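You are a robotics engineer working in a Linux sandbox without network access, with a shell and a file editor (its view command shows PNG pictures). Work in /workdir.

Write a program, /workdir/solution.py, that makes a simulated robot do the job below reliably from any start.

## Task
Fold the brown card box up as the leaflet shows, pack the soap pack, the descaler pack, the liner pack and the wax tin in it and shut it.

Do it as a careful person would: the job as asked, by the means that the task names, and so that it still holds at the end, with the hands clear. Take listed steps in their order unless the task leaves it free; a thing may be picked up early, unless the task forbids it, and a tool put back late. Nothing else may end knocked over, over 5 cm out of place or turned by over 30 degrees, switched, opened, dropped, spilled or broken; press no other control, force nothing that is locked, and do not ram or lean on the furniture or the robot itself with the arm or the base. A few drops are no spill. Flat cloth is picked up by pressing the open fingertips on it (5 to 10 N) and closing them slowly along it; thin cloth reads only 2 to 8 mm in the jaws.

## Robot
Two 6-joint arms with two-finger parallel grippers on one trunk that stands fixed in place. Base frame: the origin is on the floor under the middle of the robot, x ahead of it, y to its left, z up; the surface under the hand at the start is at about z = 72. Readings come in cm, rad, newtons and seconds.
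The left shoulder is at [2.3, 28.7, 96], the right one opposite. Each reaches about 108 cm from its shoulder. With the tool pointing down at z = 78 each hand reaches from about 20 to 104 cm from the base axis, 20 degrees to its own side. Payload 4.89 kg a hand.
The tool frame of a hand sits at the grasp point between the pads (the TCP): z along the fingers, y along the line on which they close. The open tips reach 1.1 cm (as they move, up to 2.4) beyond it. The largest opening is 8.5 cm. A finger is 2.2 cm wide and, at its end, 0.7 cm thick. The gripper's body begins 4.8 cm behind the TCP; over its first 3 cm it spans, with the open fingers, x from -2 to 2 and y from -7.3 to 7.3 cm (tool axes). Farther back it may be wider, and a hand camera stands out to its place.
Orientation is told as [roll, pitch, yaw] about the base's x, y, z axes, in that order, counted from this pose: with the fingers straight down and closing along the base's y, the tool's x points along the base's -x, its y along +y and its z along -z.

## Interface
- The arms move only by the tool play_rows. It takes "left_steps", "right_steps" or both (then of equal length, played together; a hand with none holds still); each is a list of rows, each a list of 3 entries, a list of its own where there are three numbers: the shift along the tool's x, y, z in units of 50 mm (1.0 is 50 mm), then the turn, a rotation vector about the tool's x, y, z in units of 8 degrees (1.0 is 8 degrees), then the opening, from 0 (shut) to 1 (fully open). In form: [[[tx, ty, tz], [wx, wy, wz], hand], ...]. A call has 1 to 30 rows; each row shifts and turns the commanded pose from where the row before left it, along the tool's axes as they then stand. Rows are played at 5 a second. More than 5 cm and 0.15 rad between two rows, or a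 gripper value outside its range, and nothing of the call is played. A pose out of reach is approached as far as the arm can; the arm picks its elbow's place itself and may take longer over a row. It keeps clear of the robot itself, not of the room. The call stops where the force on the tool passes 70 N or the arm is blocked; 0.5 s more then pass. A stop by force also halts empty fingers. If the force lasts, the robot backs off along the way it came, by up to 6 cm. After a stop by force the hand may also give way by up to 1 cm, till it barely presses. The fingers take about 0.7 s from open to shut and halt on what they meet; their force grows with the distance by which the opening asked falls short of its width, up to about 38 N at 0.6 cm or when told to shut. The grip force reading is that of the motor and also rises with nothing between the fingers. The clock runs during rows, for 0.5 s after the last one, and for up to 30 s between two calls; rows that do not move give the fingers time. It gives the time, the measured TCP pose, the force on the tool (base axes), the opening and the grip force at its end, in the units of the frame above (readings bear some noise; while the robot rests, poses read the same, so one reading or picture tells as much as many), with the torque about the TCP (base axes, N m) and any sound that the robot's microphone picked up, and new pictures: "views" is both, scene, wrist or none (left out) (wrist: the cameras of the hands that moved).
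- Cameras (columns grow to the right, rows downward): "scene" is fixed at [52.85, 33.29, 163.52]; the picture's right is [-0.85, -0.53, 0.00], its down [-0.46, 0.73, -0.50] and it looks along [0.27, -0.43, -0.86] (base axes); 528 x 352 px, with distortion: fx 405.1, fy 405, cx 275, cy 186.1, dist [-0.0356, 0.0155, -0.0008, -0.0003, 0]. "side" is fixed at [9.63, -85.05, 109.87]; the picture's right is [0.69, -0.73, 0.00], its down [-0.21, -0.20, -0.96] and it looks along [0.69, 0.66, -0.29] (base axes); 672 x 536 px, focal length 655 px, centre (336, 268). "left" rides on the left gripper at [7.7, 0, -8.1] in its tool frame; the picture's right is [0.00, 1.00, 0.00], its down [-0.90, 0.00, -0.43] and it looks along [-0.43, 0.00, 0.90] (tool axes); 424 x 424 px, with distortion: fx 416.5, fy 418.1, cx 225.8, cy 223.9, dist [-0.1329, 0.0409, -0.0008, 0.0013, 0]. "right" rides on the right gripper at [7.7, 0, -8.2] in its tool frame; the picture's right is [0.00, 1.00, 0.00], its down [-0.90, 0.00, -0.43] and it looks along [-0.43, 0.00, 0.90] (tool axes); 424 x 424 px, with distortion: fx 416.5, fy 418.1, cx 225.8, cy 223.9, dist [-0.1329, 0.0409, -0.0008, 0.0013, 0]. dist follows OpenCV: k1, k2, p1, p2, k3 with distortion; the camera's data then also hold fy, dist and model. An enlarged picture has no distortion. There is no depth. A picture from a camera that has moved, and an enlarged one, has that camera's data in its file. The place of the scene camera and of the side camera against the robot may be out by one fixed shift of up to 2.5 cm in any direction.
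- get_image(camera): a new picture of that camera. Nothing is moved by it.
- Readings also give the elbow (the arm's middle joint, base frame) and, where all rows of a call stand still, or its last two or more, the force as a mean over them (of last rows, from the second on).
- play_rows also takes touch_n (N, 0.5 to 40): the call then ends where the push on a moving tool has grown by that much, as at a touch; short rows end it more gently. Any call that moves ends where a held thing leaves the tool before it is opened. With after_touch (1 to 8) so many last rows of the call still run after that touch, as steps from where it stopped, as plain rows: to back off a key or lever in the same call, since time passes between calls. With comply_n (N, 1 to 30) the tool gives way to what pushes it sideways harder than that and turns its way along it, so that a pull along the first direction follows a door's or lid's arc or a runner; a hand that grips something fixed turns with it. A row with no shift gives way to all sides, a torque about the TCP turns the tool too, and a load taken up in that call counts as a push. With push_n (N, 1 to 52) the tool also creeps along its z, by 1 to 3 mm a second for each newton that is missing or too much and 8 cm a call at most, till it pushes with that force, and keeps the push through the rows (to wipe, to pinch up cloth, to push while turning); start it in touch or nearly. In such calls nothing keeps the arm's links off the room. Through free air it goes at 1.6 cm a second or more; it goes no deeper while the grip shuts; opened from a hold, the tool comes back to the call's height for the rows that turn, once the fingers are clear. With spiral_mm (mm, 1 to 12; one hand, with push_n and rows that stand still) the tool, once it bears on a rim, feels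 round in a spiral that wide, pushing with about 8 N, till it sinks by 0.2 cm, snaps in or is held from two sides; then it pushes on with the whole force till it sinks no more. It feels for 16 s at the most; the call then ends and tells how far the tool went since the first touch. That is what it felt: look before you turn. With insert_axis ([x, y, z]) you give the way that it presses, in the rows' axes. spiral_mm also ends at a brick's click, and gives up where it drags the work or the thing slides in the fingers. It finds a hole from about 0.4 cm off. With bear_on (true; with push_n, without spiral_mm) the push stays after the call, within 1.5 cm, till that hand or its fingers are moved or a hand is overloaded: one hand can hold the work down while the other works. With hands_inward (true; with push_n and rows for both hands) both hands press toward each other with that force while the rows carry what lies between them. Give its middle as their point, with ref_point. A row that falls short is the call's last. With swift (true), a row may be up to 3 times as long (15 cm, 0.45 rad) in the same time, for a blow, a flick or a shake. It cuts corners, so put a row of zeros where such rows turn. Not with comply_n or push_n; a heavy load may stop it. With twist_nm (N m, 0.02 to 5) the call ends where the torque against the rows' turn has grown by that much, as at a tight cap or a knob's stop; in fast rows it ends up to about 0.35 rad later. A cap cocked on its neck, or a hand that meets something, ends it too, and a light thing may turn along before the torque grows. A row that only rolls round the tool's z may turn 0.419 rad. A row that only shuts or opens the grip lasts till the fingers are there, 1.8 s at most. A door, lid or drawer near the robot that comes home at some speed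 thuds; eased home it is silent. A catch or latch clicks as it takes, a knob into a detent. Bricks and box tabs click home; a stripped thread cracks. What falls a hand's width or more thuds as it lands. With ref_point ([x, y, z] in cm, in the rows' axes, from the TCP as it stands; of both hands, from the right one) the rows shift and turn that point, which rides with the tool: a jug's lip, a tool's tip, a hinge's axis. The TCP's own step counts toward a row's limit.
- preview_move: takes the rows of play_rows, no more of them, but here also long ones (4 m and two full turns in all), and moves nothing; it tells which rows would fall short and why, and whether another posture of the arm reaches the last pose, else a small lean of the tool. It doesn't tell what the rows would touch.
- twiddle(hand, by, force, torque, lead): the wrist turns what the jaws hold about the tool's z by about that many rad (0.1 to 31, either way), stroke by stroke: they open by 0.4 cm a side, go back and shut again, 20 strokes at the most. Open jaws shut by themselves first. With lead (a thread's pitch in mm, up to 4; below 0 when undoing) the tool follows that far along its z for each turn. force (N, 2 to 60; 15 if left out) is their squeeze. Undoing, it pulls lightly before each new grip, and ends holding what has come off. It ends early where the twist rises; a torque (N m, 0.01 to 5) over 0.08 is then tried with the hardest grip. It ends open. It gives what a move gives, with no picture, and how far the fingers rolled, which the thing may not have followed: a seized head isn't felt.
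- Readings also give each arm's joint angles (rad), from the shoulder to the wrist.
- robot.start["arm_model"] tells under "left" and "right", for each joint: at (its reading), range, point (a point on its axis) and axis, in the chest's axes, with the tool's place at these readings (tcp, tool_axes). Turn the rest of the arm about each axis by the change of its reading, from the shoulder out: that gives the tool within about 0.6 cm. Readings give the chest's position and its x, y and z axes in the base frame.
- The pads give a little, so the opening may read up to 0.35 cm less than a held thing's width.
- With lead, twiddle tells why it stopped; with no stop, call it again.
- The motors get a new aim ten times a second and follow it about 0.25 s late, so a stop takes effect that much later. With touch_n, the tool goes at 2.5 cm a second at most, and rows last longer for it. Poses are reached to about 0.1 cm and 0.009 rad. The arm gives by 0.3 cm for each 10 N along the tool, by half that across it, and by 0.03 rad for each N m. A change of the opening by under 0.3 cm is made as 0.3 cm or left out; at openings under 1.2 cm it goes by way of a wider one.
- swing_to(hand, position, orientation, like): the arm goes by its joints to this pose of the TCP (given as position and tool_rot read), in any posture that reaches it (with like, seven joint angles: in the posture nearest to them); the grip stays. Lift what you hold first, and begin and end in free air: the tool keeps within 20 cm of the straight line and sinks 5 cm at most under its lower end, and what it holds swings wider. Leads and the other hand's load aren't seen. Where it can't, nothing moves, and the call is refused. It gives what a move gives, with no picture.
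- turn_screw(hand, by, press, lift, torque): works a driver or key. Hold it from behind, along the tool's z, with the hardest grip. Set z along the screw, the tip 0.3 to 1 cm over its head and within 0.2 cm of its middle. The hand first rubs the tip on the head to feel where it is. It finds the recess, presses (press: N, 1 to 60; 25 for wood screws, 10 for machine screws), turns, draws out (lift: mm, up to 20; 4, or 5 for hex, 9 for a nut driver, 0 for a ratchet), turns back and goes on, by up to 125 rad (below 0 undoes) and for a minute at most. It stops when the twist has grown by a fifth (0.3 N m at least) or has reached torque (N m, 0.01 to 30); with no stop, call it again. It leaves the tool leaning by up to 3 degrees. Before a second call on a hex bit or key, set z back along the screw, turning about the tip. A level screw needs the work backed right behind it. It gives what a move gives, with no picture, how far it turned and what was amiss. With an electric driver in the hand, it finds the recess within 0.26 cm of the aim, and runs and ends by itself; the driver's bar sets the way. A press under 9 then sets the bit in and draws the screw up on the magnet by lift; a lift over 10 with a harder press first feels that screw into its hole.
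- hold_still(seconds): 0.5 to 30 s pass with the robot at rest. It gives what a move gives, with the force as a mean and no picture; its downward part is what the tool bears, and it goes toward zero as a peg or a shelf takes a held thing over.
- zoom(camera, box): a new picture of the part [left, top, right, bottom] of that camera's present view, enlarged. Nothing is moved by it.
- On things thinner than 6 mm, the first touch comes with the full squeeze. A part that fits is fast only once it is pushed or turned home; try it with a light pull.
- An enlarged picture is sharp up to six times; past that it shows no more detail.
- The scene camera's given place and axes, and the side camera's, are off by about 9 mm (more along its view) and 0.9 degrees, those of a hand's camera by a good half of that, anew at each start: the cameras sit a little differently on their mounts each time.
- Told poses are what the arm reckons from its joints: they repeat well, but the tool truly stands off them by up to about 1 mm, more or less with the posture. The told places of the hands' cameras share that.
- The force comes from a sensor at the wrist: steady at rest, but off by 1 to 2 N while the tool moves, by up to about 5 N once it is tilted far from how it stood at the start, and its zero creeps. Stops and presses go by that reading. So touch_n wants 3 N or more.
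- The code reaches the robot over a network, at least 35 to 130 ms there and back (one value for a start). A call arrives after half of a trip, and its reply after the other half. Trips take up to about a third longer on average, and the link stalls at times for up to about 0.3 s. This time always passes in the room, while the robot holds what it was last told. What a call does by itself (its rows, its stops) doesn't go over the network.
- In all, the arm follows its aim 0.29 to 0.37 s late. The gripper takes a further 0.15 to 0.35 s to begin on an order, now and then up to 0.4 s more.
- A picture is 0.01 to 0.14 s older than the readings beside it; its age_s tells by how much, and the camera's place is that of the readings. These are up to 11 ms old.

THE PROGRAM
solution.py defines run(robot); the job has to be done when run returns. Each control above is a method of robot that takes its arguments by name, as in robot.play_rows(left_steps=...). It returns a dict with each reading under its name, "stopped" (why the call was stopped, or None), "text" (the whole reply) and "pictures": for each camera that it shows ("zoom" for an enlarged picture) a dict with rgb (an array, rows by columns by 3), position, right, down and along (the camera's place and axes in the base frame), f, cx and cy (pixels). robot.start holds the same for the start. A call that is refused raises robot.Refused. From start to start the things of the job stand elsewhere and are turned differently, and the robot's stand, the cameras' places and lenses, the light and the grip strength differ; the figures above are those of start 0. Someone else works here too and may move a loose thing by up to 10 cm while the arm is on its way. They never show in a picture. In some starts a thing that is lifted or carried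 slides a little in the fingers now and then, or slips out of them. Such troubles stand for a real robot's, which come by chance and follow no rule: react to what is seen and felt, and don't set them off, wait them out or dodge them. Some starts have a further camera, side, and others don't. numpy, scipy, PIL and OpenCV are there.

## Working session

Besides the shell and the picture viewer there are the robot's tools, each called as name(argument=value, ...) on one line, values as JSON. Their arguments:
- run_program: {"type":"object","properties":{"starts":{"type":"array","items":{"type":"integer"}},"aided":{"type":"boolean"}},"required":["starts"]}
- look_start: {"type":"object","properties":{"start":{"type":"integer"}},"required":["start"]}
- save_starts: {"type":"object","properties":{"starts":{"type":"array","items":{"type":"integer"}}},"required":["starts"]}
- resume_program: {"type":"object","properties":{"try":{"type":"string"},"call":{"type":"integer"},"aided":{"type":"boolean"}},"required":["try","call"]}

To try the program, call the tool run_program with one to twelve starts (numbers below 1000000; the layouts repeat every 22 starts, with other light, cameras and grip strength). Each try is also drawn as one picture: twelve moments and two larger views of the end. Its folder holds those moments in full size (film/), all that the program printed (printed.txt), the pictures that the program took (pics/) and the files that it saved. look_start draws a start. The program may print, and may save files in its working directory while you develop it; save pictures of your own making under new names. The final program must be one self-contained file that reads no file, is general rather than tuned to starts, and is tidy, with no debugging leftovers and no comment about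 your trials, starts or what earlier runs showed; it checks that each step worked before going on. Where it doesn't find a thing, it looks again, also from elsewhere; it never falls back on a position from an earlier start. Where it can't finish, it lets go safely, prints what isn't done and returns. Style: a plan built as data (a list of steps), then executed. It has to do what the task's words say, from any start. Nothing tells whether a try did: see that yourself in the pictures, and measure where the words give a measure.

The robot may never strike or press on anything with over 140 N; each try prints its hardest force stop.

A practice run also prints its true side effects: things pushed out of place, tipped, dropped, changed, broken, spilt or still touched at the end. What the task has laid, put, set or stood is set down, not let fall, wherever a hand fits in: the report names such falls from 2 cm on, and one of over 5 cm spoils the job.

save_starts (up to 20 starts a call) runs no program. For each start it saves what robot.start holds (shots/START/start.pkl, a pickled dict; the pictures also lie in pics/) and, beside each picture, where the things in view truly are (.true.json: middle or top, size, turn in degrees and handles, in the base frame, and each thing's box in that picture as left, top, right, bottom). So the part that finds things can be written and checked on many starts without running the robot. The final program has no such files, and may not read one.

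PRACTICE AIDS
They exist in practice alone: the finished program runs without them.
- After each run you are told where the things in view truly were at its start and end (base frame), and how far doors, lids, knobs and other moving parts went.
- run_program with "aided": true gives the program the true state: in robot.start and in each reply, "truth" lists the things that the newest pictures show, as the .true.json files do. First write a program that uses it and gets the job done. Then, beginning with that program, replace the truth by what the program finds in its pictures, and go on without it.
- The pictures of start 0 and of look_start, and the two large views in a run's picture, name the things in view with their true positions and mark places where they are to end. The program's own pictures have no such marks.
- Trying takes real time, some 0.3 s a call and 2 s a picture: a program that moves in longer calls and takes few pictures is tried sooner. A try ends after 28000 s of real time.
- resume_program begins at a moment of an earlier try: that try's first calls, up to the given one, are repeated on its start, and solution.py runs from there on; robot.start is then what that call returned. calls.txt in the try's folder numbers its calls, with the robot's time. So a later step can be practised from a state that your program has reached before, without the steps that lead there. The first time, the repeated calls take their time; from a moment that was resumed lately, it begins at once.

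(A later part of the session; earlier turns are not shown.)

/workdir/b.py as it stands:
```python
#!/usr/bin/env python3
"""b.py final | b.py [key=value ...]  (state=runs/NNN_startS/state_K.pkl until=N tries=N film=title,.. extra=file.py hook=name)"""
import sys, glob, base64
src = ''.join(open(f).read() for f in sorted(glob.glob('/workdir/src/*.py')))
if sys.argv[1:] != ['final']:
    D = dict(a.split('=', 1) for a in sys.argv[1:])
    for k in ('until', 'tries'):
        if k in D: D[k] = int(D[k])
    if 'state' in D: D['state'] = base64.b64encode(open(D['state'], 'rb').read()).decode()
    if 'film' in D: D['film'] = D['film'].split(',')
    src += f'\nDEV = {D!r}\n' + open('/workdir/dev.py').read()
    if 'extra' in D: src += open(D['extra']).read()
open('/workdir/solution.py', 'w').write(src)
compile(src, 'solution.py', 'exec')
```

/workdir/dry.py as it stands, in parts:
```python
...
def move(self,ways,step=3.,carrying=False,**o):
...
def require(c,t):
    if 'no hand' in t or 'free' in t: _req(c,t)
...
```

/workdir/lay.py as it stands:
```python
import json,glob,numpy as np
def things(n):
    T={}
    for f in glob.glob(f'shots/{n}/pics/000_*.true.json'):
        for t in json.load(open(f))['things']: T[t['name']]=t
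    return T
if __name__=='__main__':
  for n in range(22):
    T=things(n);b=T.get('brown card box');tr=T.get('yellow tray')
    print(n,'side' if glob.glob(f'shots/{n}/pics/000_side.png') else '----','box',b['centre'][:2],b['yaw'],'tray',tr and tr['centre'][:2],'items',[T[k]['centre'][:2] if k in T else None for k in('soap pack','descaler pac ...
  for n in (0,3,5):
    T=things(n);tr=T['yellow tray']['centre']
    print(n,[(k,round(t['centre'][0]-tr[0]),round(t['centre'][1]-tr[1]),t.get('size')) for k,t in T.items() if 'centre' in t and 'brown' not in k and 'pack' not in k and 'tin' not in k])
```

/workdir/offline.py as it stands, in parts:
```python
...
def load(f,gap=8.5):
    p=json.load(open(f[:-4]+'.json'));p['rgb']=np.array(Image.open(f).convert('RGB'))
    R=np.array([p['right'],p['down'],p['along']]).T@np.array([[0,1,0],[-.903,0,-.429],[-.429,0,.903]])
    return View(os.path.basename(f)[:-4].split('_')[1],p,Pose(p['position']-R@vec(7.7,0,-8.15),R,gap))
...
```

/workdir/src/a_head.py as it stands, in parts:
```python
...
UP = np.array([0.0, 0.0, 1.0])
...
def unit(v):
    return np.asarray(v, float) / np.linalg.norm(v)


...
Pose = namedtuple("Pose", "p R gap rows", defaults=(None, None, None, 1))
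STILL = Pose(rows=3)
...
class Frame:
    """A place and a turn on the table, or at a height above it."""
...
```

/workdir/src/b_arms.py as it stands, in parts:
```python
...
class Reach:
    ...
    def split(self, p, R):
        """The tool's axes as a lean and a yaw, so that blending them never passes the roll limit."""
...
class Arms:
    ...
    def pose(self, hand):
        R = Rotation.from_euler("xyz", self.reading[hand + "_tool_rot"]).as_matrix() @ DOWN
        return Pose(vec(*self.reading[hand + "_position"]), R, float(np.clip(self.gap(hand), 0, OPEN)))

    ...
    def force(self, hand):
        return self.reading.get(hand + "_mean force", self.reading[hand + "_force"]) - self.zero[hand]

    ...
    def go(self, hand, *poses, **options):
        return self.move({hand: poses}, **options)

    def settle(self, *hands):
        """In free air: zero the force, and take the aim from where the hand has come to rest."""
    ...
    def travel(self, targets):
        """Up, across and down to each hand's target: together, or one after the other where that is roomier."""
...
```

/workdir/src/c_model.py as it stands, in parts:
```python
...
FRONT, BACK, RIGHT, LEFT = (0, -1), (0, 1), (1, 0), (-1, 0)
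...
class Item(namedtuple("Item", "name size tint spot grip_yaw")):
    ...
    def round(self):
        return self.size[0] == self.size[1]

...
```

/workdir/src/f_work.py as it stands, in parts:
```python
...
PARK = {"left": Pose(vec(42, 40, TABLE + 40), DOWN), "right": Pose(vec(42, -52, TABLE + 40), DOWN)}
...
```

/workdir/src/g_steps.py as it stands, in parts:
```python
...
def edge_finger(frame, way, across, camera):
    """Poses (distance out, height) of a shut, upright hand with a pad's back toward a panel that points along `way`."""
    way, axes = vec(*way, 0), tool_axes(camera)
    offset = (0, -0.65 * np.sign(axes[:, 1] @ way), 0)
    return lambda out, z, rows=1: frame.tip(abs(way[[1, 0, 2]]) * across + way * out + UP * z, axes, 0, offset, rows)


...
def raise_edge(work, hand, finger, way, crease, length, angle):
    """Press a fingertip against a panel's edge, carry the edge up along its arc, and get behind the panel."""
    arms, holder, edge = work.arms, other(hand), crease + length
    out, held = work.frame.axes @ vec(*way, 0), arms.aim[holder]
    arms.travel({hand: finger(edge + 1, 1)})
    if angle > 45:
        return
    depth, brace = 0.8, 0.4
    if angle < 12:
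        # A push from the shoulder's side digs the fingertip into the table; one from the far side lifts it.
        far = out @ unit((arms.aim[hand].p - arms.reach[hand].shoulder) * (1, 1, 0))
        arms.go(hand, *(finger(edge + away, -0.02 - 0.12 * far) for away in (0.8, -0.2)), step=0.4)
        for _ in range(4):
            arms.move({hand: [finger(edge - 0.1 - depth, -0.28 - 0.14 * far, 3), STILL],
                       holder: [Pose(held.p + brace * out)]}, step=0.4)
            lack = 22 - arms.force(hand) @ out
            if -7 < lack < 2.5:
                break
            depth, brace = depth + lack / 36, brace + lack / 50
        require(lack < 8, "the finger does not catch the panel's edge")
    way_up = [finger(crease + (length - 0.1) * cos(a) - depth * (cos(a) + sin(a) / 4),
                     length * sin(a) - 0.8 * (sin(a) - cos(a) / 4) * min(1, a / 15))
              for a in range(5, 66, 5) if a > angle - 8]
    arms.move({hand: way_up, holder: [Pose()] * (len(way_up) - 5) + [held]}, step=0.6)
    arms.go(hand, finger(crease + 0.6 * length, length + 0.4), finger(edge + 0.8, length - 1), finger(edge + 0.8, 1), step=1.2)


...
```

```bash
cd /workdir; for n in 15 3; do sed -n "/== fold the lid's right wing/,+34p" runs/045_start$n/log.txt | cut -c1-330; echo; done; grep -h "stopped" runs/045_*/log.txt | cut -c1-100,150-400 | head -20
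```

```text
== fold the lid's right wing up
166 t=425 25rows |l [-4.02 22.75  1.76] F[0 0 0] g=0.0/26  
167 image {'camera': 'right'}
   fit box 0.74 {'x': 0.13, 'y': 0.03, 'yaw': -0.19}
168 t=428 11rows |l [-4.03 22.81  0.43] F[ 4 -6 28] g=0.0/26  
169 t=430 5rows |l [-4.04 22.82  0.42] F[ 7 -9 38] g=0.0/25  
170 t=434 14rows |l [-4.05 22.82  0.42] F[ 7 -9 38] g=0.0/26 |r [13.72 22.79  0.95] F[0 0 0] g=0.0/30  
171 t=435 3rows |l [-4.05 22.82  0.42] F[ 7 -8 38] g=0.0/25 |r [13.53 22.79 -0.02] F[ 2 -1  7] g=0.0/29  
172 t=437 8rows |l [-4.13 22.87  0.56] F[ 1 -2  4] g=0.0/26 |r [12.74 22.83  0.  ] F[0 0 3] g=0.0/29  ['stops so far: 1, the hardest at 70 N', 'stopped in row 4 (right hand): the force on the tool passed its limit at 70 N (the readings are from after the stop); the commanded pose is now the measured one']
173 t=440 11rows |l [-4.06 18.85  5.99] F[0 0 0] g=0.0/26 |r [12.75 22.81  0.  ] F[1 1 3] g=0.0/29  ['stops so far: 1, the hardest at 70 N']
174 t=443 11rows |l [-4.06 18.87  6.04] F[ 0 -1  0] g=0.0/26 |r [12.77 22.84  6.94] F[0 0 0] g=0.0/29  ['stops so far: 1, the hardest at 70 N']
175 t=449 24rows  ['stops so far: 1, the hardest at 70 N']
176 image {'camera': 'left'}
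177 image {'camera': 'right'}
   fit box 0.89 {'x': 0.08, 'y': -0.03, 'yaw': 0.01}
   fit box 0.86 {'x': 0.04, 'y': 0.0, 'yaw': -0.09, 'fw': -0.14, 'wt': -0.05, 'iw': 0.0, 'rs': -0.46, 'rbe': 1.9, 'rfe': 0.0, 'ls': 0.62, 'lbe': 2.27, 'lfe': -0.71}
  [177] seen err=(0.13,-0.08,-0.5)
178 t=455 26rows |l [-4.07 22.74  1.74] F[ 0 -1  0] g=0.0/28  ['stops so far: 1, the hardest at 70 N']
179 image {'camera': 'right'}
   fit box 0.68 {'x': 0.09, 'y': 0.04, 'yaw': -0.16}
180 t=458 11rows |l [-4.09 22.76  0.42] F[ 4 -4 26] g=0.0/28  ['stops so far: 1, the hardest at 70 N']
181 t=460 5rows |l [-4.1  22.76  0.41] F[ 7 -8 38] g=0.0/29  ['stops so far: 1, the hardest at 70 N']
182 t=464 13rows |l [-4.11 22.77  0.41] F[  7 -10  39] g=0.0/29 |r [13.92 22.79  1.14] F[0 0 0] g=0.0/29  ['stops so far: 1, the hardest at 70 N']
183 t=466 4rows |l [-4.1  22.77  0.41] F[  6 -10  38] g=0.0/29 |r [13.6  22.85 -0.03] F[10 -5 42] g=0.0/29  ['stops so far: 1, the hardest at 70 N']
184 t=467 8rows |l [-4.14 22.8   0.54] F[ 1 -1  4] g=0.0/29 |r [12.81 22.82  0.  ] F[ 2 -1  5] g=0.0/29  ['stops so far: 2, the hardest at 70 N', 'stopped in row 5 (right hand): the force on the tool passed its limit at 70 N (the readings are from after the stop); the commanded pose is now the measured one']
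185 t=470 11rows |l [-4.1  18.8   5.99] F[0 0 0] g=0.0/29 |r [12.81 22.82  0.  ] F[2 0 5] g=0.0/29  ['stops so far: 2, the hardest at 70 N']
186 t=473 11rows |l [-4.07 18.8   6.04] F[0 0 0] g=0.0/29 |r [12.8  22.82  6.92] F[0 0 0] g=0.0/29  ['stops so far: 2, the hardest at 70 N']

== fold the lid's right wing up
166 t=432 27rows |l [-4.05 23.05  2.11] F[0 0 0] g=0.0/20  
167 image {'camera': 'right'}
   fit box 0.71 {'x': 0.06, 'y': -0.01, 'yaw': -0.09}
168 t=435 12rows |l [-4.02 22.95  0.43] F[ 4 -4 26] g=0.0/20  
169 t=436 5rows |l [-4.04 22.97  0.43] F[ 10 -12  37] g=0.0/20  
170 t=438 4rows |l [-4.03 22.97  0.44] F[ 9 -9 40] g=0.0/20  
171 t=442 13rows |l [-4.04 22.98  0.43] F[ 9 -9 40] g=0.0/20 |r [13.81 22.88  0.93] F[0 0 0] g=0.0/19  
172 t=443 3rows |l [-4.04 22.98  0.43] F[ 8 -9 40] g=0.0/20 |r [13.56 22.87 -0.02] F[ 1 -1  4] g=0.0/18  
173 t=444 8rows |l [-4.09 23.04  0.53] F[ 1 -2  4] g=0.0/20 |r [13.18 22.86 -0.02] F[ 1 -1  3] g=0.0/19  ['stops so far: 1, the hardest at 70 N', 'stopped in row 3 (right hand): the force on the tool passed its limit at 70 N (the readings are from after the stop); the commanded pose is now the measured one']
174 t=447 11rows |l [-4.09 18.96  5.97] F[-1  0 -1] g=0.0/20 |r [13.19 22.86 -0.02] F[1 0 2] g=0.0/19  ['stops so far: 1, the hardest at 70 N']
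175 t=451 11rows |l [-4.1  18.98  6.  ] F[ 0  0 -1] g=0.0/20 |r [13.24 22.85  7.02] F[ 0  0 -1] g=0.0/19  ['stops so far: 1, the hardest at 70 N']
176 t=457 24rows  ['stops so far: 1, the hardest at 70 N']
177 image {'camera': 'left'}
178 image {'camera': 'right'}
   fit box 0.96 {'x': 0.11, 'y': -0.05, 'yaw': 0.01}
   fit box 0.98 {'x': -0.0, 'y': 0.0, 'yaw': 0.0, 'fw': -0.24, 'wt': 0.25, 'iw': 0.0, 'rs': 0.09, 'rbe': 1.55, 'rfe': -1.25, 'ls': 0.08, 'lbe': 1.62, 'lfe': -0.54}
  [178] seen err=(0.04,-0.11,0.4)
179 t=463 27rows |l [-4.03 22.74  1.84] F[ 0 -1  0] g=0.0/20  ['stops so far: 1, the hardest at 70 N']
180 image {'camera': 'right'}
   fit box 0.71 {'x': 0.05, 'y': 0.01, 'yaw': -0.09}
181 t=466 11rows |l [-4.09 22.83  0.41] F[ 6 -8 25] g=0.0/20  ['stops so far: 1, the hardest at 70 N']
182 t=468 6rows |l [-4.13 22.89  0.41] F[  9 -12  38] g=0.0/20  ['stops so far: 1, the hardest at 70 N']
183 t=472 13rows |l [-4.14 22.93  0.41] F[  9 -11  38] g=0.0/20 |r [13.82 22.69  1.  ] F[-1  0  0] g=0.0/19  ['stops so far: 1, the hardest at 70 N']
184 t=473 3rows |l [-4.15 22.93  0.41] F[  8 -10  38] g=0.0/20 |r [13.68 22.73 -0.02] F[ 2 -1  5] g=0.0/19  ['stops so far: 1, the hardest at 70 N']
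185 t=476 8rows |l [-4.15 22.93  0.42] F[-4 -3 35] g=0.0/20 |r [12.61 22.74 -0.02] F[22  1 11] g=0.0/19  ['stops so far: 1, the hardest at 70 N']
186 t=479 13rows |l [-4.33 22.96  0.42] F[ 1 -5 36] g=0.0/20 |r [10.33 22.73  3.46] F[15  0 16] g=0.0/19 rw=61 ['stops so far: 1, the hardest at 70 N']
187 t=481 7rows |l [-4.33 22.96  0.42] F[ 2 -6 37] g=0.0/20 |r [13.64 22.73  0.94] F[0 0 0] g=0.0/19 rw=28 ['stops so far: 1, the hardest at 70 N']
188 t=486 19rows |l [-4.51 22.96  0.43] F[-2 -3 36] g=0.0/20 |r [ 5.98 22.75  1.27] F[1 0 5] g=0.0/20 rw=155 ['stops so far: 1, the hardest at 70 N']
189 t=492 26rows |l [-4.5  22.97  0.43] F[-3 -2 35] g=0.0/20 |r [ 5.77 22.73  0.51] F[ 3 -2 24] g=0.0/15 rw=172 ['stops so far: 1, the hardest at 70 N']
190 t=494 10rows |l [-4.51 22.97  0.43] F[-3 -3 36] g=0.0/20 |r [ 9.64 22.75 11.98] F[ 0  0 -1] g=0.0/20 rw=100 ['stops so far: 1, the hardest at 70 N']
191 t=502 29rows  ['stops so far: 1, the hardest at 70 N']
192 image {'camera': 'left'}
193 image {'camera': 'right'}
   fit box 0.94 {'x': 0.37, 'y': -0.0, 'yaw': -0.24}

136 t=364 9rows |l [ 3.04 -8.02  1.27] F[-1 -3  0] g=1.08/4 |r [-3.94 -7.26  5.61] F[ 2  1 12] g=0.0the held thing left the tool; the commanded pose is now the measured one']
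139 t=368 4rows |l [ 3.02 -8.1   1.23] F[-1 -3 -2] g=1.0/2 |r [-4.04 -7.26  5.39] F[ 6  3 25] g=0.0/n row 4 (left hand): the held thing left the tool; the commanded pose is now the measured one']
213 t=571 19rows |l [2.96 3.67 1.02] F[0 0 2] g=5.4/17  ["stopped in row 19 (left hand): the force oommanded pose now lies on the row's line, as far along as the tool got"]
227 t=604 18rows |r [-3.55  3.32  0.89] F[ 0 -1  2] g=4.15/10  ["stopped in row 18 (right hand): thed; the commanded pose now lies on the row's line, as far along as the tool got"]
241 t=635 10rows |r [-17.37 -19.51   0.97] F[-1  0  1] g=4.49/18  ["stopped in row 10 (right hand): sked; the commanded pose now lies on the row's line, as far along as the tool got"]
252 t=664 19rows |l [ 2.79 -2.91  1.  ] F[1 0 2] g=4.49/17  ["stopped in row 19 (left hand): the forhe commanded pose now lies on the row's line, as far along as the tool got"]
266 t=700 19rows |r [-3.59 -3.12  0.96] F[0 0 0] g=4.32/12  ["stopped in row 19 (right hand): the fothe commanded pose now lies on the row's line, as far along as the tool got"]
26 t=49 10rows |l [ 38.07 -25.63   0.7 ] F[-1  0  1] g=5.35/18  ["stopped in row 10 (left hand): thed; the commanded pose now lies on the row's line, as far along as the tool got"]
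37 t=75 10rows |l [ 14.8  -23.87   0.64] F[-1 -1  1] g=4.17/6  ["stopped in row 10 (left hand): the ; the commanded pose now lies on the row's line, as far along as the tool got"]
90 t=220 20rows |l [-14.92 -19.2    0.71] F[0 0 2] g=4.2/7  ["stopped in row 20 (left hand): the forhe commanded pose now lies on the row's line, as far along as the tool got"]
26 t=46 10rows |l [35.91  1.53  0.73] F[0 0 1] g=5.32/18  ["stopped in row 10 (left hand): the force commanded pose now lies on the row's line, as far along as the tool got"]
35 t=65 14rows |l [27.02 21.44  3.75] F[0 1 0] g=4.11/0  ['stopped in row 9 (left hand): the held thmeasured one']
65 t=115 10rows |l [28.92 28.75  0.69] F[0 0 2] g=4.32/13  ["stopped in row 10 (left hand): the force commanded pose now lies on the row's line, as far along as the tool got"]
113 t=245 10rows |l [22.   -9.69  0.83] F[ 1 -1  1] g=4.11/12  ["stopped in row 10 (left hand): the ; the commanded pose now lies on the row's line, as far along as the tool got"]
192 t=457 9rows |l [-0.27 -7.3   4.59] F[10  9 55] g=1.84/32 |r [-0.44  5.31  0.91] F[ 2  2 34] g=0.wt=22 ['stops so far: 1, the hardest at 70 N', 'stopped in row 9 (left hand): the force on the tool passed its limit at 70 N (the readings are from after the stop); the commanded pose is now the measured one']
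211 t=516 8rows |l [ 2.97 -8.06  1.18] F[-1  2 -1] g=1.16/4 |r [-4.01 -7.3   5.6 ] F[1 0 9] g=0.0/31stopped in row 7 (left hand): the held thing left the tool; the commanded pose is now the measured one']
26 t=48 10rows |l [ -3.46 -43.23   0.65] F[-1  0  1] g=4.48/21  ["stopped in row 10 (left hand): thed; the commanded pose now lies on the row's line, as far along as the tool got"]
139 t=354 11rows |l [-0.15 -6.88  3.24] F[ 1  6 14] g=2.52/4 |r [-0.3   5.53  0.72] F[ 2  8 37] g=0. ['stopped in row 11 (left hand): the held thing left the tool; the commanded pose is now the measured one']
147 t=376 4rows |l [ 3.01 -8.13  1.18] F[-1 -1 -1] g=1.05/2 |r [-4.1  -7.1   5.39] F[ 5  4 23] g=0.0opped in row 4 (left hand): the held thing left the tool; the commanded pose is now the measured one']
172 t=437 8rows |l [-4.13 22.87  0.56] F[ 1 -2  4] g=0.0/26 |r [12.74 22.83  0.  ] F[0 0 3] g=0.0/29ed in row 4 (right hand): the force on the tool passed its limit at 70 N (the readings are from after the stop); the commanded pose is now the measured one']
```

```bash
cd /workdir; python3 lay.py 2>/dev/null | head -22 | cut -c1-70; python3 - <<'E'
import pickle,glob
for n in (15,3,2,5,20):
    f=sorted(glob.glob(f'/workdir/runs/045_start{n}/state_*.pkl'),key=lambda f:int(f.split('_')[-1][:-4]))[-1]
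    d=pickle.load(open(f,'rb'));print(n,{k:round(float(d['box'][k]),1) for k in ('x','y','yaw')})
E
```

```text
0 side box [74.9, -30.8] -167.0 tray [54.6, 37.0] items [[94.6, -8.9],
1 side box [87.0, -21.6] 165.0 tray [64.6, 47.0] items [[87.3, 23.4], 
2 side box [74.9, -24.9] 8.0 tray [64.6, 37.0] items [[97.0, 12.1], [8
3 side box [77.5, -35.2] 77.0 tray None items [[62.6, -4.1], [61.6, 13
4 side box [73.7, -26.4] -110.0 tray None items [[66.6, -1.2], [92.6, 
5 side box [74.7, -9.5] 164.0 tray [54.6, 57.0] items [[77.5, 20.5], [
6 side box [82.4, -23.0] 136.0 tray [49.6, 47.0] items [[69.8, 16.1], 
7 side box [74.9, -20.8] -165.0 tray [69.6, 42.0] items [[87.9, 10.9],
8 side box [75.0, -21.6] -171.0 tray [64.6, 47.0] items [[87.3, 7.9], 
9 side box [76.7, -22.0] -103.0 tray None items [[69.2, 23.8], [67.0, 
10 side box [76.2, -20.7] 130.0 tray [54.6, 47.0] items [[62.1, 7.1], 
11 side box [74.8, -16.8] -157.0 tray [59.6, 42.0] items [[70.5, 25.4]
12 side box [81.8, -18.3] 143.0 tray None items [[67.6, 9.3], [81.1, 2
13 side box [78.9, -20.0] -143.0 tray None items [[92.4, 16.0], [87.7,
14 side box [61.3, -37.3] 72.0 tray None items [[67.3, 5.7], [75.0, -1
15 side box [82.3, -26.1] -139.0 tray [44.6, 42.0] items [[63.3, -5.0]
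16 side box [73.5, -22.5] 139.0 tray [59.6, 42.0] items [[71.7, 1.4], 
17 side box [82.7, -30.2] 86.0 tray [64.6, 27.0] items [[94.8, -3.4], 
18 side box [81.4, -25.3] 146.0 tray [59.6, 42.0] items [[63.1, -2.3],
19 side box [68.2, -33.9] 89.0 tray [54.6, 27.0] items [[69.3, 7.5], [
20 side box [77.1, -26.8] -133.0 tray None items [[84.8, 3.9], [100.7,
21 side box [61.6, -32.6] 84.0 tray [54.6, 27.0] items [[75.6, -8.1], 
15 {'x': 54.5, 'y': -21.7, 'yaw': 181.5}
3 {'x': 56.6, 'y': -22.6, 'yaw': 184.1}
2 {'x': 66.0, 'y': -12.2, 'yaw': 183.0}
5 {'x': 54.6, 'y': -4.1, 'yaw': 182.2}
20 {'x': 66.2, 'y': -10.2, 'yaw': 182.5}
```

```bash
cd /workdir; cat > x_slide.py <<'E'

def slide_test(w):
    arms = w.arms
    arms.travel({'left': PARK['left']})
    for x, y in ((41.5, -45), (44.5, -46), (45, -20)):
        finger = edge_finger(Frame(x + 13, y + 22.8, 182), (1, 0), 22.8, BACK)
        for name, z, step, kw in (('A', -.15, .4, {}), ('A', -.15, .4, {}), ('slow', -.15, .12, {}), ('light', -.03, .4, {}), ('deep', -.35, .4, {}), ('push', -.05, .2, dict(push_n=3))):
            o = f'{x},{y} {name}:'
            try:
                if arms.aim['right'].p[2] > 80: arms.travel({'right': finger(13.15, 1)})
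                else: arms.go('right', Pose(arms.aim['right'].p + UP * 1.5), finger(13.15, 1), STILL); arms.settle('right')
                for poses, st, k in (([finger(12.95, z)], .4, {}), ([STILL], .4, {}), ([finger(12.0, z)], step, kw), ([STILL], .4, {})):
                    arms.go('right', *poses, step=st, **k)
                    p = arms.pose('right').p - finger(12.95, 0).p
                    o += f' [{p[0]:.2f} z{p[2]:.2f} F{arms.force("right").round().astype(int)}]'
            except Trouble as e: o += ' STOP ' + str(e)[:18] + str(e)[60:78]
            print(o)
        arms.go('right', Pose(arms.aim['right'].p + UP * 10))
E
./b.py extra=x_slide.py hook=slide_test
```

```text
(no output)
```

run_program(starts=[15,9], aided=true)

```text
start 15: the program ran to its end; ended at 136 s after 89 calls; force stops 3, the hardest at 70 N; side effects: none; picture: runs/047_start15/film.png
truly, at the start (base frame, cm): brown card box middle [82.3, -26.1, 72.1], turned -139.0 degrees; soap pack middle [63.3, -5.0, 73.0], turned -116.0 degrees; brown card box inside top [82.4, -26.2, 72.3], turned -139.0 degrees; descaler pack middle [80.4, 20.2, 72.9], turned -82.0 degrees; liner pack middle [77.1, 4.7, 73.0], turned 14.0 degrees; wax tin middle [65.5, 10.6, 72.9], turned -94.0 degrees; lift rod middle [63.4, 39.7, 82.8], turned -90.0 degrees; brown card box right front ear middle [66.7, -24.9, 72.1], turned to -0.0 degrees (shut 90.0, open 0.0); brown card box right side middle [73.9, -33.3, 72.1], turned to 0.0 degrees (shut 90.0, open 0.0); brown card box wall top middle [73.4, -15.7, 72.1], turned to -0.0 degrees (shut 90.0, open 0.0); brown card box front wall middle [75.2, -17.8, 72.1], turned to -0.0 degrees (shut 90.0, open 0.0); brown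 card box inner wall middle [71.7, -13.6, 72.1], turned to 0.0 degrees (shut 90.0, open 0.0); rod stand middle [63.3, 39.5, 75.0], turned -90.0 degrees; brown card box right back ear middle [80.9, -41.5, 72.1], turned to 0.0 degrees (shut 90.0, open 0.0); yellow tray middle [44.6, 42.0, 73.4], turned -90.0 degrees; brown card box left front ear middle [83.6, -10.5, 72.1], turned to -0.0 degrees (shut 90.0, open 0.0)
truly, at the end (base frame, cm): brown card box middle [82.3, -26.1, 72.1], turned -139.0 degrees; soap pack middle [63.3, -5.0, 73.0], turned -116.0 degrees; brown card box inside top [82.4, -26.2, 72.3], turned -139.0 degrees; descaler pack middle [80.4, 20.2, 72.9], turned -82.0 degrees; liner pack middle [77.1, 4.7, 73.0], turned 14.0 degrees; wax tin middle [65.5, 10.6, 72.9], turned -94.0 degrees; brown card box right front ear middle [66.7, -24.9, 72.1], turned to -0.0 degrees (shut 90.0, open 0.0); brown card box inner wall middle [71.7, -13.6, 72.1], turned to 0.0 degrees (shut 90.0, open 0.0); brown card box wall top middle [73.4, -15.7, 72.1], turned to -0.0 degrees (shut 90.0, open 0.0); brown card box front wall middle [75.2, -17.8, 72.1], turned to -0.0 degrees (shut 90.0, open 0.0); brown card box right side middle [73.9, -33.3, 72.1], turned to 0.0 degrees (shut 90.0, open 0.0); lift rod middle [63.4, 39.7, 82.8], turned -90.0 degrees; yellow tray middle [44.6, 42.0, 73.4], turned -90.0 degrees; brown card box left front ear middle [83.6, -10.5, 72.1], turned to -0.0 degrees (shut 90.0, open 0.0); brown card box right back ear middle [80.9, -41.5, 72.1], turned to 0.0 degrees (shut 90.0, open 0.0); rod stand middle [63.3, 39.5, 75.0], turned -90.0 degrees
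truly, parts that move: brown card box right front ear turns from 90 (shut) to 0 (open) degrees: -0 at the start, -0 to -0 on the way, -0 at the end; brown card box right side turns from 90 (shut) to 0 (open) degrees: 0 at the start, 0 to 0 on the way, 0 at the end; brown card box wall top turns from 90 (shut) to 0 (open) degrees: -0 at the start, -0 to -0 on the way, -0 at the end; brown card box front wall turns from 90 (shut) to 0 (open) degrees: -0 at the start, -0 to -0 on the way, -0 at the end; brown card box inner wall turns from 90 (shut) to 0 (open) degrees: 0 at the start, 0 to 0 on the way, 0 at the end; brown card box right back ear turns from 90 (shut) to 0 (open) degrees: 0 at the start, 0 to 0 on the way, 0 at the end; brown card box left front ear turns from 90 (shut) to 0 (open) degrees: -0 at the start, -0 to -0 on the way, -0 at the end; brown card box back wall turns from 90 (shut) to 0 (open) degrees: -0 at the start, -0 to -0 on the way, -0 at the end
41.5,-45 A: STOP stopped in row 3 (its limit at 70 N 
41.5,-45 A: [-0.04 z-0.02 F[-1  0  5]] [-0.04 z-0.02 F[-1  0  5]] [0.91 z0.00 F[-2  1  7]] [0.91 z0.00 F[-2  1  5]]
41.5,-45 slow: [-0.01 z-0.01 F[-1  0  3]] [-0.01 z-0.01 F[-1  0  4]] [0.93 z-0.02 F[-3  2  5]] [0.94 z-0.02 F[-2  1  4]]
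41.5,-45 light: [0.02 z-0.02 F[0 0 0]] [0.02 z-0.03 F[0 0 1]] [0.99 z0.00 F[-1  0  0]] [0.99 z0.01 F[-1  0  0]]
41.5,-45 deep: [-0.01 z-0.01 F[-3  1 10]] [-0.01 z-0.01 F[-3  1 10]] STOP stopped in row 3 (its limit at 70 N 
41.5,-45 push: [-0.00 z-0.01 F[1 0 2]] [-0.00 z-0.01 F[0 0 3]] [0.87 z-0.02 F[-1  0  2]] [0.87 z-0.02 F[-1 -1  2]]
44.5,-46 A: [-0.01 z-0.01 F[-1  1  3]] [-0.01 z-0.01 F[-1  1  3]] [0.90 z-0.02 F[-1  0  4]] [0.90 z-0.02 F[-1  0  4]]
44.5,-46 A: [-0.04 z-0.02 F[-1  1  4]] [-0.04 z-0.02 F[-1  1  4]] [0.92 z-0.01 F[-1  0  3]] [0.92 z-0.01 F[-1  0  3]]
44.5,-46 slow: [0.05 z0.00 F[1 0 2]] [0.04 z0.00 F[1 0 3]] [0.96 z0.00 F[-2  0  4]] [0.96 z0.00 F[-2  0  3]]
44.5,-46 light: [-0.02 z0.02 F[0 0 1]] [-0.00 z0.01 F[-1  0  1]] [0.99 z0.02 F[-1  0  0]] [0.98 z0.01 F[-1  0  0]]
44.5,-46 deep: [-0.02 z0.00 F[-3  2  9]] [-0.02 z0.00 F[-3  2 10]] STOP stopped in row 3 (its limit at 70 N 
44.5,-46 push: [-0.01 z-0.01 F[-1  0  3]] [-0.01 z-0.01 F[0 0 3]] [1.00 z-0.01 F[0 0 3]] [0.99 z-0.01 F[1 0 2]]
45,-20 A: [-0.02 z-0.01 F[-2 -1  5]] [-0.02 z-0.01 F[-2 -1  5]] [0.89 z-0.01 F[-5 -2  9]] [0.90 z-0.01 F[-5 -2  8]]
45,-20 A: [0.03 z-0.01 F[-1  0  5]] [0.03 z-0.01 F[-2  0  5]] [0.92 z-0.02 F[-4  0  8]] [0.92 z-0.02 F[-4  0  8]]
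45,-20 slow: [0.05 z0.01 F[-2 -1  6]] [0.05 z0.01 F[-2 -2  6]] [0.92 z-0.02 F[-5 -2  8]] [0.92 z-0.02 F[-5 -2  8]]
45,-20 light: [0.10 z0.01 F[-1 -1  3]] [0.10 z0.01 F[ 0 -1  2]] [0.99 z0.01 F[-1  0  0]] [0.99 z0.01 F[-1  0  0]]
45,-20 deep: [0.06 z0.00 F[-3 -1 10]] [0.06 z0.00 F[-3 -1 10]] [0.89 z-0.02 F[-9  0 14]] [0.89 z-0.02 F[-9  0 14]]
45,-20 push: [0.11 z-0.02 F[0 0 2]] [0.11 z-0.02 F[0 0 2]] [1.00 z0.00 F[-3  1  4]] [1.00 z0.00 F[-2  1  4]]

start 9: the program ran to its end; ended at 148 s after 92 calls; force stops 2, the hardest at 70 N; side effects: none; picture: runs/047_start9/film.png
truly, at the start (base frame, cm): brown card box middle [76.7, -22.0, 72.1], turned -103.0 degrees; soap pack middle [69.2, 23.8, 73.0], turned -100.0 degrees; brown card box inside top [76.8, -22.1, 72.3], turned -103.0 degrees; descaler pack middle [67.0, 37.6, 72.9], turned 55.0 degrees; liner pack middle [64.6, 7.0, 73.0], turned 104.0 degrees; wax tin middle [85.1, 9.5, 72.9], turned 53.0 degrees; lift rod middle [68.5, 49.7, 82.8], turned -90.0 degrees; brown card box front wall middle [66.1, -19.5, 72.1], turned to -0.0 degrees (shut 90.0, open 0.0); brown card box wall top middle [63.4, -18.9, 72.1], turned to -0.0 degrees (shut 90.0, open 0.0); brown card box inner wall middle [60.7, -18.2, 72.1], turned to 0.0 degrees (shut 90.0, open 0.0); brown card box right front ear middle [63.4, -30.3, 72.1], turned to -0.0 degrees (shut 90.0, open 0.0); rod stand middle [68.3, 49.5, 75.0], turned -90.0 degrees; brown card box left front ear middle [68.5, -8.7, 72.1], turned to -0.0 degrees (shut 90.0, open 0.0); brown card box right side middle [74.1, -32.8, 72.1], turned to 0.0 degrees (shut 90.0, open 0.0); brown card box left side middle [79.2, -11.2, 72.1], turned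 to 0.0 degrees (shut 90.0, open 0.0); brown card box back wall middle [87.2, -24.5, 72.1], turned to -0.0 degrees (shut 90.0, open 0.0)
truly, at the end (base frame, cm): brown card box middle [76.7, -22.0, 72.1], turned -103.0 degrees; soap pack middle [69.2, 23.8, 73.0], turned -100.0 degrees; brown card box inside top [76.8, -22.1, 72.3], turned -103.0 degrees; descaler pack middle [67.0, 37.6, 72.9], turned 55.0 degrees; liner pack middle [64.6, 7.0, 73.0], turned 104.0 degrees; wax tin middle [85.1, 9.5, 72.9], turned 53.0 degrees; brown card box inner wall middle [60.7, -18.2, 72.1], turned to 0.0 degrees (shut 90.0, open 0.0); brown card box wall top middle [63.4, -18.9, 72.1], turned to -0.0 degrees (shut 90.0, open 0.0); brown card box right front ear middle [63.4, -30.3, 72.1], turned to -0.0 degrees (shut 90.0, open 0.0); brown card box front wall middle [66.1, -19.5, 72.1], turned to -0.0 degrees (shut 90.0, open 0.0); brown card box left front ear middle [68.5, -8.7, 72.1], turned to -0.0 degrees (shut 90.0, open 0.0); brown card box right side middle [74.1, -32.8, 72.1], turned to 0.0 degrees (shut 90.0, open 0.0); brown card box left side middle [79.2, -11.2, 72.1], turned to 0.0 degrees (shut 90.0, open 0.0); lift rod middle [68.5, 49.7, 82.8], turned -90.0 degrees; cloth clip middle [66.3, -55.0, 73.0], turned -90.0 degrees; yellow tray middle [49.6, 52.0, 73.4], turned -90.0 degrees
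truly, parts that move: brown card box front wall turns from 90 (shut) to 0 (open) degrees: -0 at the start, -0 to -0 on the way, -0 at the end; brown card box wall top turns from 90 (shut) to 0 (open) degrees: -0 at the start, -0 to -0 on the way, -0 at the end; brown card box inner wall turns from 90 (shut) to 0 (open) degrees: 0 at the start, 0 to 0 on the way, 0 at the end; brown card box right front ear turns from 90 (shut) to 0 (open) degrees: -0 at the start, -0 to -0 on the way, -0 at the end; brown card box left front ear turns from 90 (shut) to 0 (open) degrees: -0 at the start, -0 to -0 on the way, -0 at the end; brown card box right side turns from 90 (shut) to 0 (open) degrees: 0 at the start, 0 to 0 on the way, 0 at the end; brown card box left side turns from 90 (shut) to 0 (open) degrees: 0 at the start, 0 to 0 on the way, 0 at the end; brown card box back wall turns from 90 (shut) to 0 (open) degrees: -0 at the start, -0 to -0 on the way, -0 at the end
41.5,-45 A: [0.05 z0.02 F[-1  1  4]] [0.05 z0.02 F[-1  1  5]] STOP stopped in row 3 (its limit at 70 N 
41.5,-45 A: [0.02 z-0.01 F[-1  1  3]] [0.01 z-0.01 F[-1  1  3]] [0.98 z0.00 F[-2  1  3]] [0.98 z0.00 F[-2  0  3]]
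41.5,-45 slow: [0.09 z-0.01 F[-2  2 12]] [0.07 z-0.01 F[0 0 3]] [0.94 z0.00 F[-1  0  4]] [0.94 z0.00 F[-1  0  4]]
41.5,-45 light: [0.10 z0.03 F[0 0 0]] [0.09 z0.04 F[-1  0  0]] [1.04 z0.04 F[0 0 0]] [1.02 z0.05 F[0 0 0]]
41.5,-45 deep: [-0.09 z-0.01 F[-2  1 13]] [-0.09 z-0.01 F[-2  1 13]] STOP stopped in row 3 (its limit at 70 N 
41.5,-45 push: [0.02 z0.00 F[0 0 2]] [0.02 z0.00 F[0 1 2]] [0.99 z-0.02 F[-2 -1  3]] [0.99 z-0.02 F[-2  0  3]]
44.5,-46 A: [0.01 z0.01 F[-2  1  7]] [0.01 z0.01 F[-2  1  7]] [0.98 z0.00 F[-2  1  5]] [0.98 z0.00 F[-2  1  6]]
44.5,-46 A: [0.02 z-0.01 F[0 1 3]] [0.02 z-0.01 F[-1  1  3]] [1.01 z0.00 F[-2  0  5]] [1.00 z0.00 F[-3  0  6]]
44.5,-46 slow: [0.05 z-0.01 F[-2  0  4]] [0.05 z-0.01 F[-2  0  4]] [1.00 z0.01 F[-2  0  3]] [1.00 z0.01 F[-2  0  3]]
44.5,-46 light: [0.05 z0.00 F[0 0 1]] [0.07 z0.00 F[0 0 1]] [1.06 z0.00 F[0 0 0]] [1.06 z0.00 F[0 0 0]]
44.5,-46 deep: [0.08 z-0.01 F[-3  1 10]] [0.08 z-0.01 F[-2  1 10]] [0.95 z0.00 F[-7  1 12]] [0.95 z0.00 F[-7  1 11]]
44.5,-46 push: [-0.04 z0.00 F[0 0 4]] [-0.04 z0.00 F[0 0 3]] [0.96 z-0.02 F[-1  1  3]] [0.95 z-0.02 F[-1  1  3]]
45,-20 A: [-0.06 z0.02 F[-2  0  3]] [-0.07 z0.02 F[-2  0  3]] [0.92 z0.02 F[-3  0  4]] [0.92 z0.02 F[-3  0  4]]
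45,-20 A: [-0.00 z0.01 F[ 0 -1  3]] [-0.00 z0.01 F[ 0 -1  3]] [0.93 z0.01 F[-2  0  4]] [0.93 z0.01 F[-2  0  4]]
45,-20 slow: [-0.04 z0.01 F[-1  0  3]] [-0.04 z0.01 F[-1  0  3]] [0.90 z0.02 F[-3  1  4]] [0.90 z0.02 F[-3  1  4]]
45,-20 light: [0.04 z0.03 F[-1  0  0]] [0.03 z0.02 F[-1  0  0]] [1.00 z0.04 F[-1  0  0]] [1.00 z0.04 F[-1  0  0]]
45,-20 deep: [-0.00 z0.02 F[-4 -1 10]] [-0.00 z0.02 F[-4 -1  9]] [0.87 z-0.01 F[-7 -1 10]] [0.87 z-0.01 F[-7 -1 10]]
45,-20 push: [0.06 z0.01 F[0 0 0]] [0.05 z0.01 F[0 0 1]] [0.95 z0.01 F[-3  0  4]] [0.95 z0.01 F[-3  0  4]]
```

```bash
cd /workdir; python3 - <<'E'
s=open('src/g_steps.py').read()
a=s.index("    arms.travel({hand: finger(edge + 1, 1)})\n");b=s.index("    way_up = [")
new='''    arms.travel({hand: finger(edge + 0.7, 1)})
    if angle > 45:
        return
    depth, brace = 0.8, 0.4
    if angle < 12:
        # The tip must stay on the table to catch the edge, and go slowly not to jam there.
        # A push from the shoulder's side digs it in; one from the far side lifts it.
        far = out @ unit((arms.aim[hand].p - arms.reach[hand].shoulder) * (1, 1, 0))
        arms.go(hand, finger(edge + 0.7, -0.13, 5))
        arms.go(hand, finger(edge - 0.1, -0.13), step=0.12)
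        for _ in range(4):
            arms.move({hand: [finger(edge - 0.1 - depth, -0.28 - 0.14 * far), STILL],
                       holder: [Pose(held.p + brace * out)]}, step=0.12)
            lack = 21 - arms.force(hand) @ out
            require(lack < 10, "the finger does not catch the panel's edge")
            if -7 < lack < 2.5:
                break
            depth, brace = depth + lack / 36, brace + lack / 50
'''
s=s[:a]+new+s[b:]
open('src/g_steps.py','w').write(s)
E
sed -n '/== pack the wax tin/,/== pack the desc/p' runs/046_start16/log.txt | cut -c1-260;  sed -n '/== pack the liner/,/== lift/p' runs/046_start16/log.txt | cut -c1-260
```

```text
== pack the wax tin
213 t=545 22rows |r [-35.83 -10.38   5.52] F[0 1 0] g=7.6/0  
214 image {'camera': 'right'}
   fit wax tin 0.92 {'x': -0.14, 'y': 0.03}
215 t=547 9rows |r [-35.69 -10.43   1.56] F[0 0 1] g=7.6/0  
216 t=551 10rows |r [-35.88 -10.46   1.03] F[0 0 1] g=5.36/18  
  [216] take wax  err=[0.1 0.  0. ] at [-35.7 -10.4   0.9] right tilt 20 w 5.4
217 t=554 12rows |r [-14.05 -22.7    2.18] F[ 1  0 -1] g=5.36/18  
218 image {'camera': 'right'}
   fit wax tin 0.39 {'x': -0.57, 'y': -0.19, 'z': 0.22}
219 t=556 5rows |r [-14.08 -22.73   1.01] F[0 0 2] g=5.36/17  ["stopped in row 5 (right hand): the force on the tool changed by as much as was asked; the commanded pose now lies on the row's line, as far along as the tool got"]
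220 t=559 11rows |r [-14.04 -22.69   8.16] F[ 0  0 -1] g=6.05/0  
221 t=564 20rows  
222 image {'camera': 'left'}
223 image {'camera': 'right'}
   fit box 0.92 {'x': 0.0, 'y': 0.01, 'yaw': 0.02}
   fit box 0.95 {'x': -0.02, 'y': -0.05, 'yaw': -0.01, 'fw': -1.03, 'wt': 0.04, 'iw': 0.0, 'bw': 3.7, 'lid': -4.91, 'flap': 1.75, 'rs': 0.08, 'rw': 1.59, 'rbe': 1.41, 'rfe': 0.0, 'ls': -0.15, 'lw': 9.74, 'lbe': 1.49, 'lfe': 0.0}
  [223] seen err=(0.04,-0.25,0.3) lw=100/110
224 t=570 20rows  
225 image {'camera': 'left'}
226 image {'camera': 'right'}
227 t=572 8rows  
228 image {'camera': 'left'}
229 image {'camera': 'right'}
230 t=576 15rows  
231 image {'camera': 'left'}
232 image {'camera': 'right'}
233 t=578 8rows  
234 image {'camera': 'left'}
235 image {'camera': 'right'}
   fit wax tin 0.91 {'x': 0.18, 'y': 0.02}
   fit descaler pack 0.99 {'x': -1.01, 'y': -0.62, 'yaw': 0.3}
   fit descaler pack 0.99 {'x': -0.64, 'y': 0.25, 'yaw': 0.3}
   fit descaler pack 0.99 {'x': -0.31, 'y': 1.19, 'yaw': 3.67}
   fit soap pack 0.91 {'x': 0.51, 'y': 0.58, 'yaw': 0.65}
   fit soap pack 0.35 {'x': -0.49, 'y': -0.67, 'yaw': -1.29}
   fit soap pack 0.56 {'x': 0.29, 'y': 1.84, 'yaw': -21.87}
   fit liner pack 0.42 {'x': 1.93, 'y': 0.82, 'yaw': -7.28}
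   fit liner pack 0.98 {'x': 0.41, 'y': -0.25, 'yaw': -6.23}
   fit liner pack 0.17 {'x': 0.86, 'y': -1.17, 'yaw': 35.34}
   fit liner pack 0.27 {'x': 2.71, 'y': 0.01, 'yaw': -15.15}
   fit liner pack 0.10 {'x': -0.81, 'y': 0.0, 'yaw': -0.11}
   fit liner pack 0.11 {'x': -0.57, 'y': -0.04, 'yaw': 6.45}
236 t=584 17rows |l [-14.18 -22.58   5.33] F[0 0 0] g=7.65/0  
237 image {'camera': 'left'}
   fit wax tin 0.78 {'x': 0.0, 'y': -0.2}
238 t=586 9rows |l [-14.19 -22.35   1.33] F[0 0 0] g=7.65/0  
239 t=590 10rows |l [-14.2  -22.35   0.78] F[0 0 0] g=5.36/18  
  [239] take wax  err=[ 0.3 -0.2  0. ] at [-13.9 -22.5   0.9] left tilt 0 w 5.4
240 t=594 11rows |l [  0.89 -15.37   1.97] F[ 0  0 -1] g=5.36/18  
241 t=598 17rows |l [  0.9  -15.36   1.96] F[ 0 -1  0] g=5.36/18  
242 image {'camera': 'right'}
   fit box 0.83 {'x': -0.03, 'y': 0.02, 'yaw': 0.09}
243 t=602 17rows |l [  0.9  -15.37   1.96] F[ 0 -1  0] g=5.36/18  
244 image {'camera': 'left'}
   fit wax tin 1.00 {'x': -0.08, 'y': -0.01, 'z': -0.11}
245 t=606 19rows |l [3.04 4.   4.17] F[0 0 0] g=5.36/18  
246 t=609 9rows |l [3.02 4.   1.08] F[0 0 1] g=5.36/17  ["stopped in row 9 (left hand): the force on the tool changed by as much as was asked; the commanded pose now lies on the row's line, as far along as the tool got"]
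247 t=612 11rows |l [3.07 3.97 8.21] F[0 0 0] g=6.05/0  
248 t=617 20rows  
249 image {'camera': 'left'}
250 image {'camera': 'right'}
   fit box 0.92 {'x': -0.0, 'y': 0.01, 'yaw': 0.07}
   fit box 0.94 {'x': 0.03, 'y': -0.03, 'yaw': -0.13, 'fw': -0.64, 'wt': 0.72, 'iw': 0.0, 'bw': -0.46, 'lid': 0.54, 'flap': 0.12, 'rs': -0.48, 'rw': -1.46, 'rbe': 1.55, 'rfe': 0.0, 'ls': 0.33, 'lw': 4.4, 'lbe': 1.45, 'lfe': 0.0}
  [250] seen err=(0.07,-0.26,0.2)
   fit wax tin 0.51 {'x': 0.0, 'y': 0.16}
== pack the descaler pack
== pack the liner pack
286 t=712 21rows |l [-26.47 -27.35   5.08] F[0 0 0] g=6.64/0  
287 image {'camera': 'left'}
   fit liner pack 0.82 {'x': 0.03, 'y': -0.24, 'yaw': -1.3}
288 t=714 9rows |l [-26.46 -27.11   1.07] F[0 0 1] g=6.64/0  
289 t=718 10rows |l [-26.46 -27.12   0.62] F[0 0 1] g=4.35/8  
  [289] take line err=[0.3 0.  0.5] at [-26.1 -27.2   1. ] left tilt 0 w 4.4
290 t=722 13rows |l [-14.58  -2.92   3.31] F[0 0 0] g=4.35/8  
291 t=726 17rows |l [-14.58  -2.91   3.31] F[0 0 0] g=4.35/8  
292 image {'camera': 'right'}
   fit box 0.83 {'x': -0.02, 'y': 0.02, 'yaw': 0.03}
293 t=730 17rows |l [-14.58  -2.91   3.31] F[0 0 0] g=4.35/8  
294 image {'camera': 'left'}
   fit liner pack 0.88 {'x': -0.12, 'y': -0.1, 'yaw': -0.53, 'z': 0.09}
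295 t=732 11rows |l [-7.78 -2.86  6.66] F[0 0 0] g=4.13/0  ['stopped in row 6 (left hand): the held thing left the tool; the commanded pose is now the measured one']
296 t=735 11rows |l [-7.73 -2.86 13.81] F[0 0 0] g=5.04/0  
297 t=740 19rows  
298 image {'camera': 'left'}
299 image {'camera': 'right'}
   fit box 0.90 {'x': -0.01, 'y': 0.03, 'yaw': 0.0}
   fit box 0.94 {'x': -0.0, 'y': -0.05, 'yaw': -0.06, 'fw': -1.76, 'wt': 0.71, 'iw': 0.0, 'bw': 0.25, 'lid': -0.4, 'flap': 0.7, 'rs': -0.41, 'rw': 1.65, 'rbe': 1.51, 'rfe': 0.0, 'ls': -0.2, 'lw': -0.01, 'lbe': 1.46, 'lfe': 0.0}
  [299] seen err=(0.06,-0.29,0.2) lid=0/-5
300 t=745 20rows  
301 image {'camera': 'left'}
302 image {'camera': 'right'}
303 t=748 8rows  
304 image {'camera': 'left'}
305 image {'camera': 'right'}
306 t=752 15rows  
307 image {'camera': 'left'}
308 image {'camera': 'right'}
309 t=754 8rows  
310 image {'camera': 'left'}
311 image {'camera': 'right'}
   fit liner pack 0.89 {'x': -0.46, 'y': -0.39, 'yaw': 3.04}
   fit liner pack 0.13 {'x': -0.28, 'y': -0.87, 'yaw': 4.47}
   fit liner pack 0.26 {'x': 2.69, 'y': 0.03, 'yaw': -15.34}
   fit liner pack 0.22 {'x': -0.11, 'y': -2.63, 'yaw': -38.21}
   fit liner pack 0.00 {'x': 0.0, 'y': 0.0, 'yaw': 0.0}
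312 t=760 20rows |r [-13.87  -3.1    5.16] F[-1  0  0] g=8.51/0  
313 image {'camera': 'right'}
   fit liner pack 0.64 {'x': -0.35, 'y': 0.06, 'yaw': -2.61}
314 t=762 9rows |r [-13.55  -3.24   1.16] F[1 0 1] g=8.51/0  
315 t=766 10rows |r [-13.54  -3.24   0.69] F[1 0 1] g=6.91/7  
  [315] take line err=[ 0.   0.  -0.4] at [-13.5  -3.2   1. ] right tilt 0 w 7.0
316 t=768 8rows |r [-21.57  -8.6    1.87] F[0 0 0] g=6.91/7  
317 image {'camera': 'right'}
   fit liner pack 0.98 {'x': 0.06, 'y': -0.05, 'yaw': 0.07, 'z': -0.12}
318 t=770 5rows |r [-21.61  -8.68   1.86] F[0 0 0] g=6.91/8  
319 t=772 4rows |r [-21.64  -8.68   0.68] F[0 0 1] g=6.91/7  ["stopped in row 4 (right hand): the force on the tool changed by as much as was asked; the commanded pose now lies on the row's line, as far along as the tool got"]
320 t=775 11rows |r [-21.61  -8.68   7.89] F[0 0 0] g=7.6/0  
321 t=778 11rows  
322 image {'camera': 'right'}
   fit liner pack 0.16 {'x': 0.06, 'y': -0.17, 'yaw': -0.66}
   fit liner pack 0.97 {'x': -0.69, 'y': -0.24, 'yaw': 0.36}
  [322] located line err=[0.1 0.  0.2] at [-21.6  -8.6   1. ]
323 t=783 21rows |r [-21.67  -8.65   5.08] F[-1  0  0] g=6.64/0  
324 image {'camera': 'right'}
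   fit liner pack 0.99 {'x': -0.09, 'y': -0.12, 'yaw': -0.27}
325 t=785 9rows |r [-21.59  -8.43   1.08] F[0 0 0] g=6.64/0  
326 t=789 10rows |r [-21.61  -8.52   0.6 ] F[0 0 0] g=4.35/8  
  [326] take line err=[ 0.1 -0.1 -0.1] at [-21.5  -8.6   1. ] right tilt 0 w 4.4
327 t=793 12rows |r [-15.04  -6.5    1.84] F[0 0 0] g=4.35/8  
328 t=797 17rows |r [-15.03  -6.52   1.83] F[0 0 0] g=4.35/7  
329 image {'camera': 'left'}
   fit box 0.70 {'x': 0.05, 'y': 0.07, 'yaw': 0.12}
330 t=801 17rows |r [-15.04  -6.48   1.83] F[0 0 0] g=4.35/8  
331 image {'camera': 'right'}
   fit liner pack 0.83 {'x': -0.09, 'y': -0.11, 'yaw': -0.6, 'z': -0.07}
332 t=806 20rows |r [-3.01 -2.88  4.1 ] F[0 0 0] g=4.35/8  
333 t=809 9rows |r [-3.04 -2.9   1.42] F[ 0  0 -1] g=4.35/8  ["stopped in row 9 (right hand): the force on the tool changed by as much as was asked; the commanded pose now lies on the row's line, as far along as the tool got"]
334 t=812 11rows |r [-3.03 -2.88  8.6 ] F[1 0 0] g=4.99/0  
335 t=816 20rows  
336 image {'camera': 'left'}
337 image {'camera': 'right'}
   fit box 0.90 {'x': 0.0, 'y': 0.03, 'yaw': 0.08}
   fit box 0.95 {'x': -0.01, 'y': 0.03, 'yaw': -0.06, 'fw': 0.9, 'wt': 0.37, 'iw': 0.0, 'bw': -0.85, 'lid': 1.2, 'flap': -1.09, 'rs': 0.0, 'rw': -2.05, 'rbe': 1.65, 'rfe': 0.0, 'ls': 0.17, 'lw': -0.37, 'lbe': 1.48, 'lfe': 0.0}
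  [337] seen err=(0.06,-0.23,0.2)
   fit liner pack 0.52 {'x': -0.35, 'y': -0.41, 'yaw': -0.53}
== lift the lid
```

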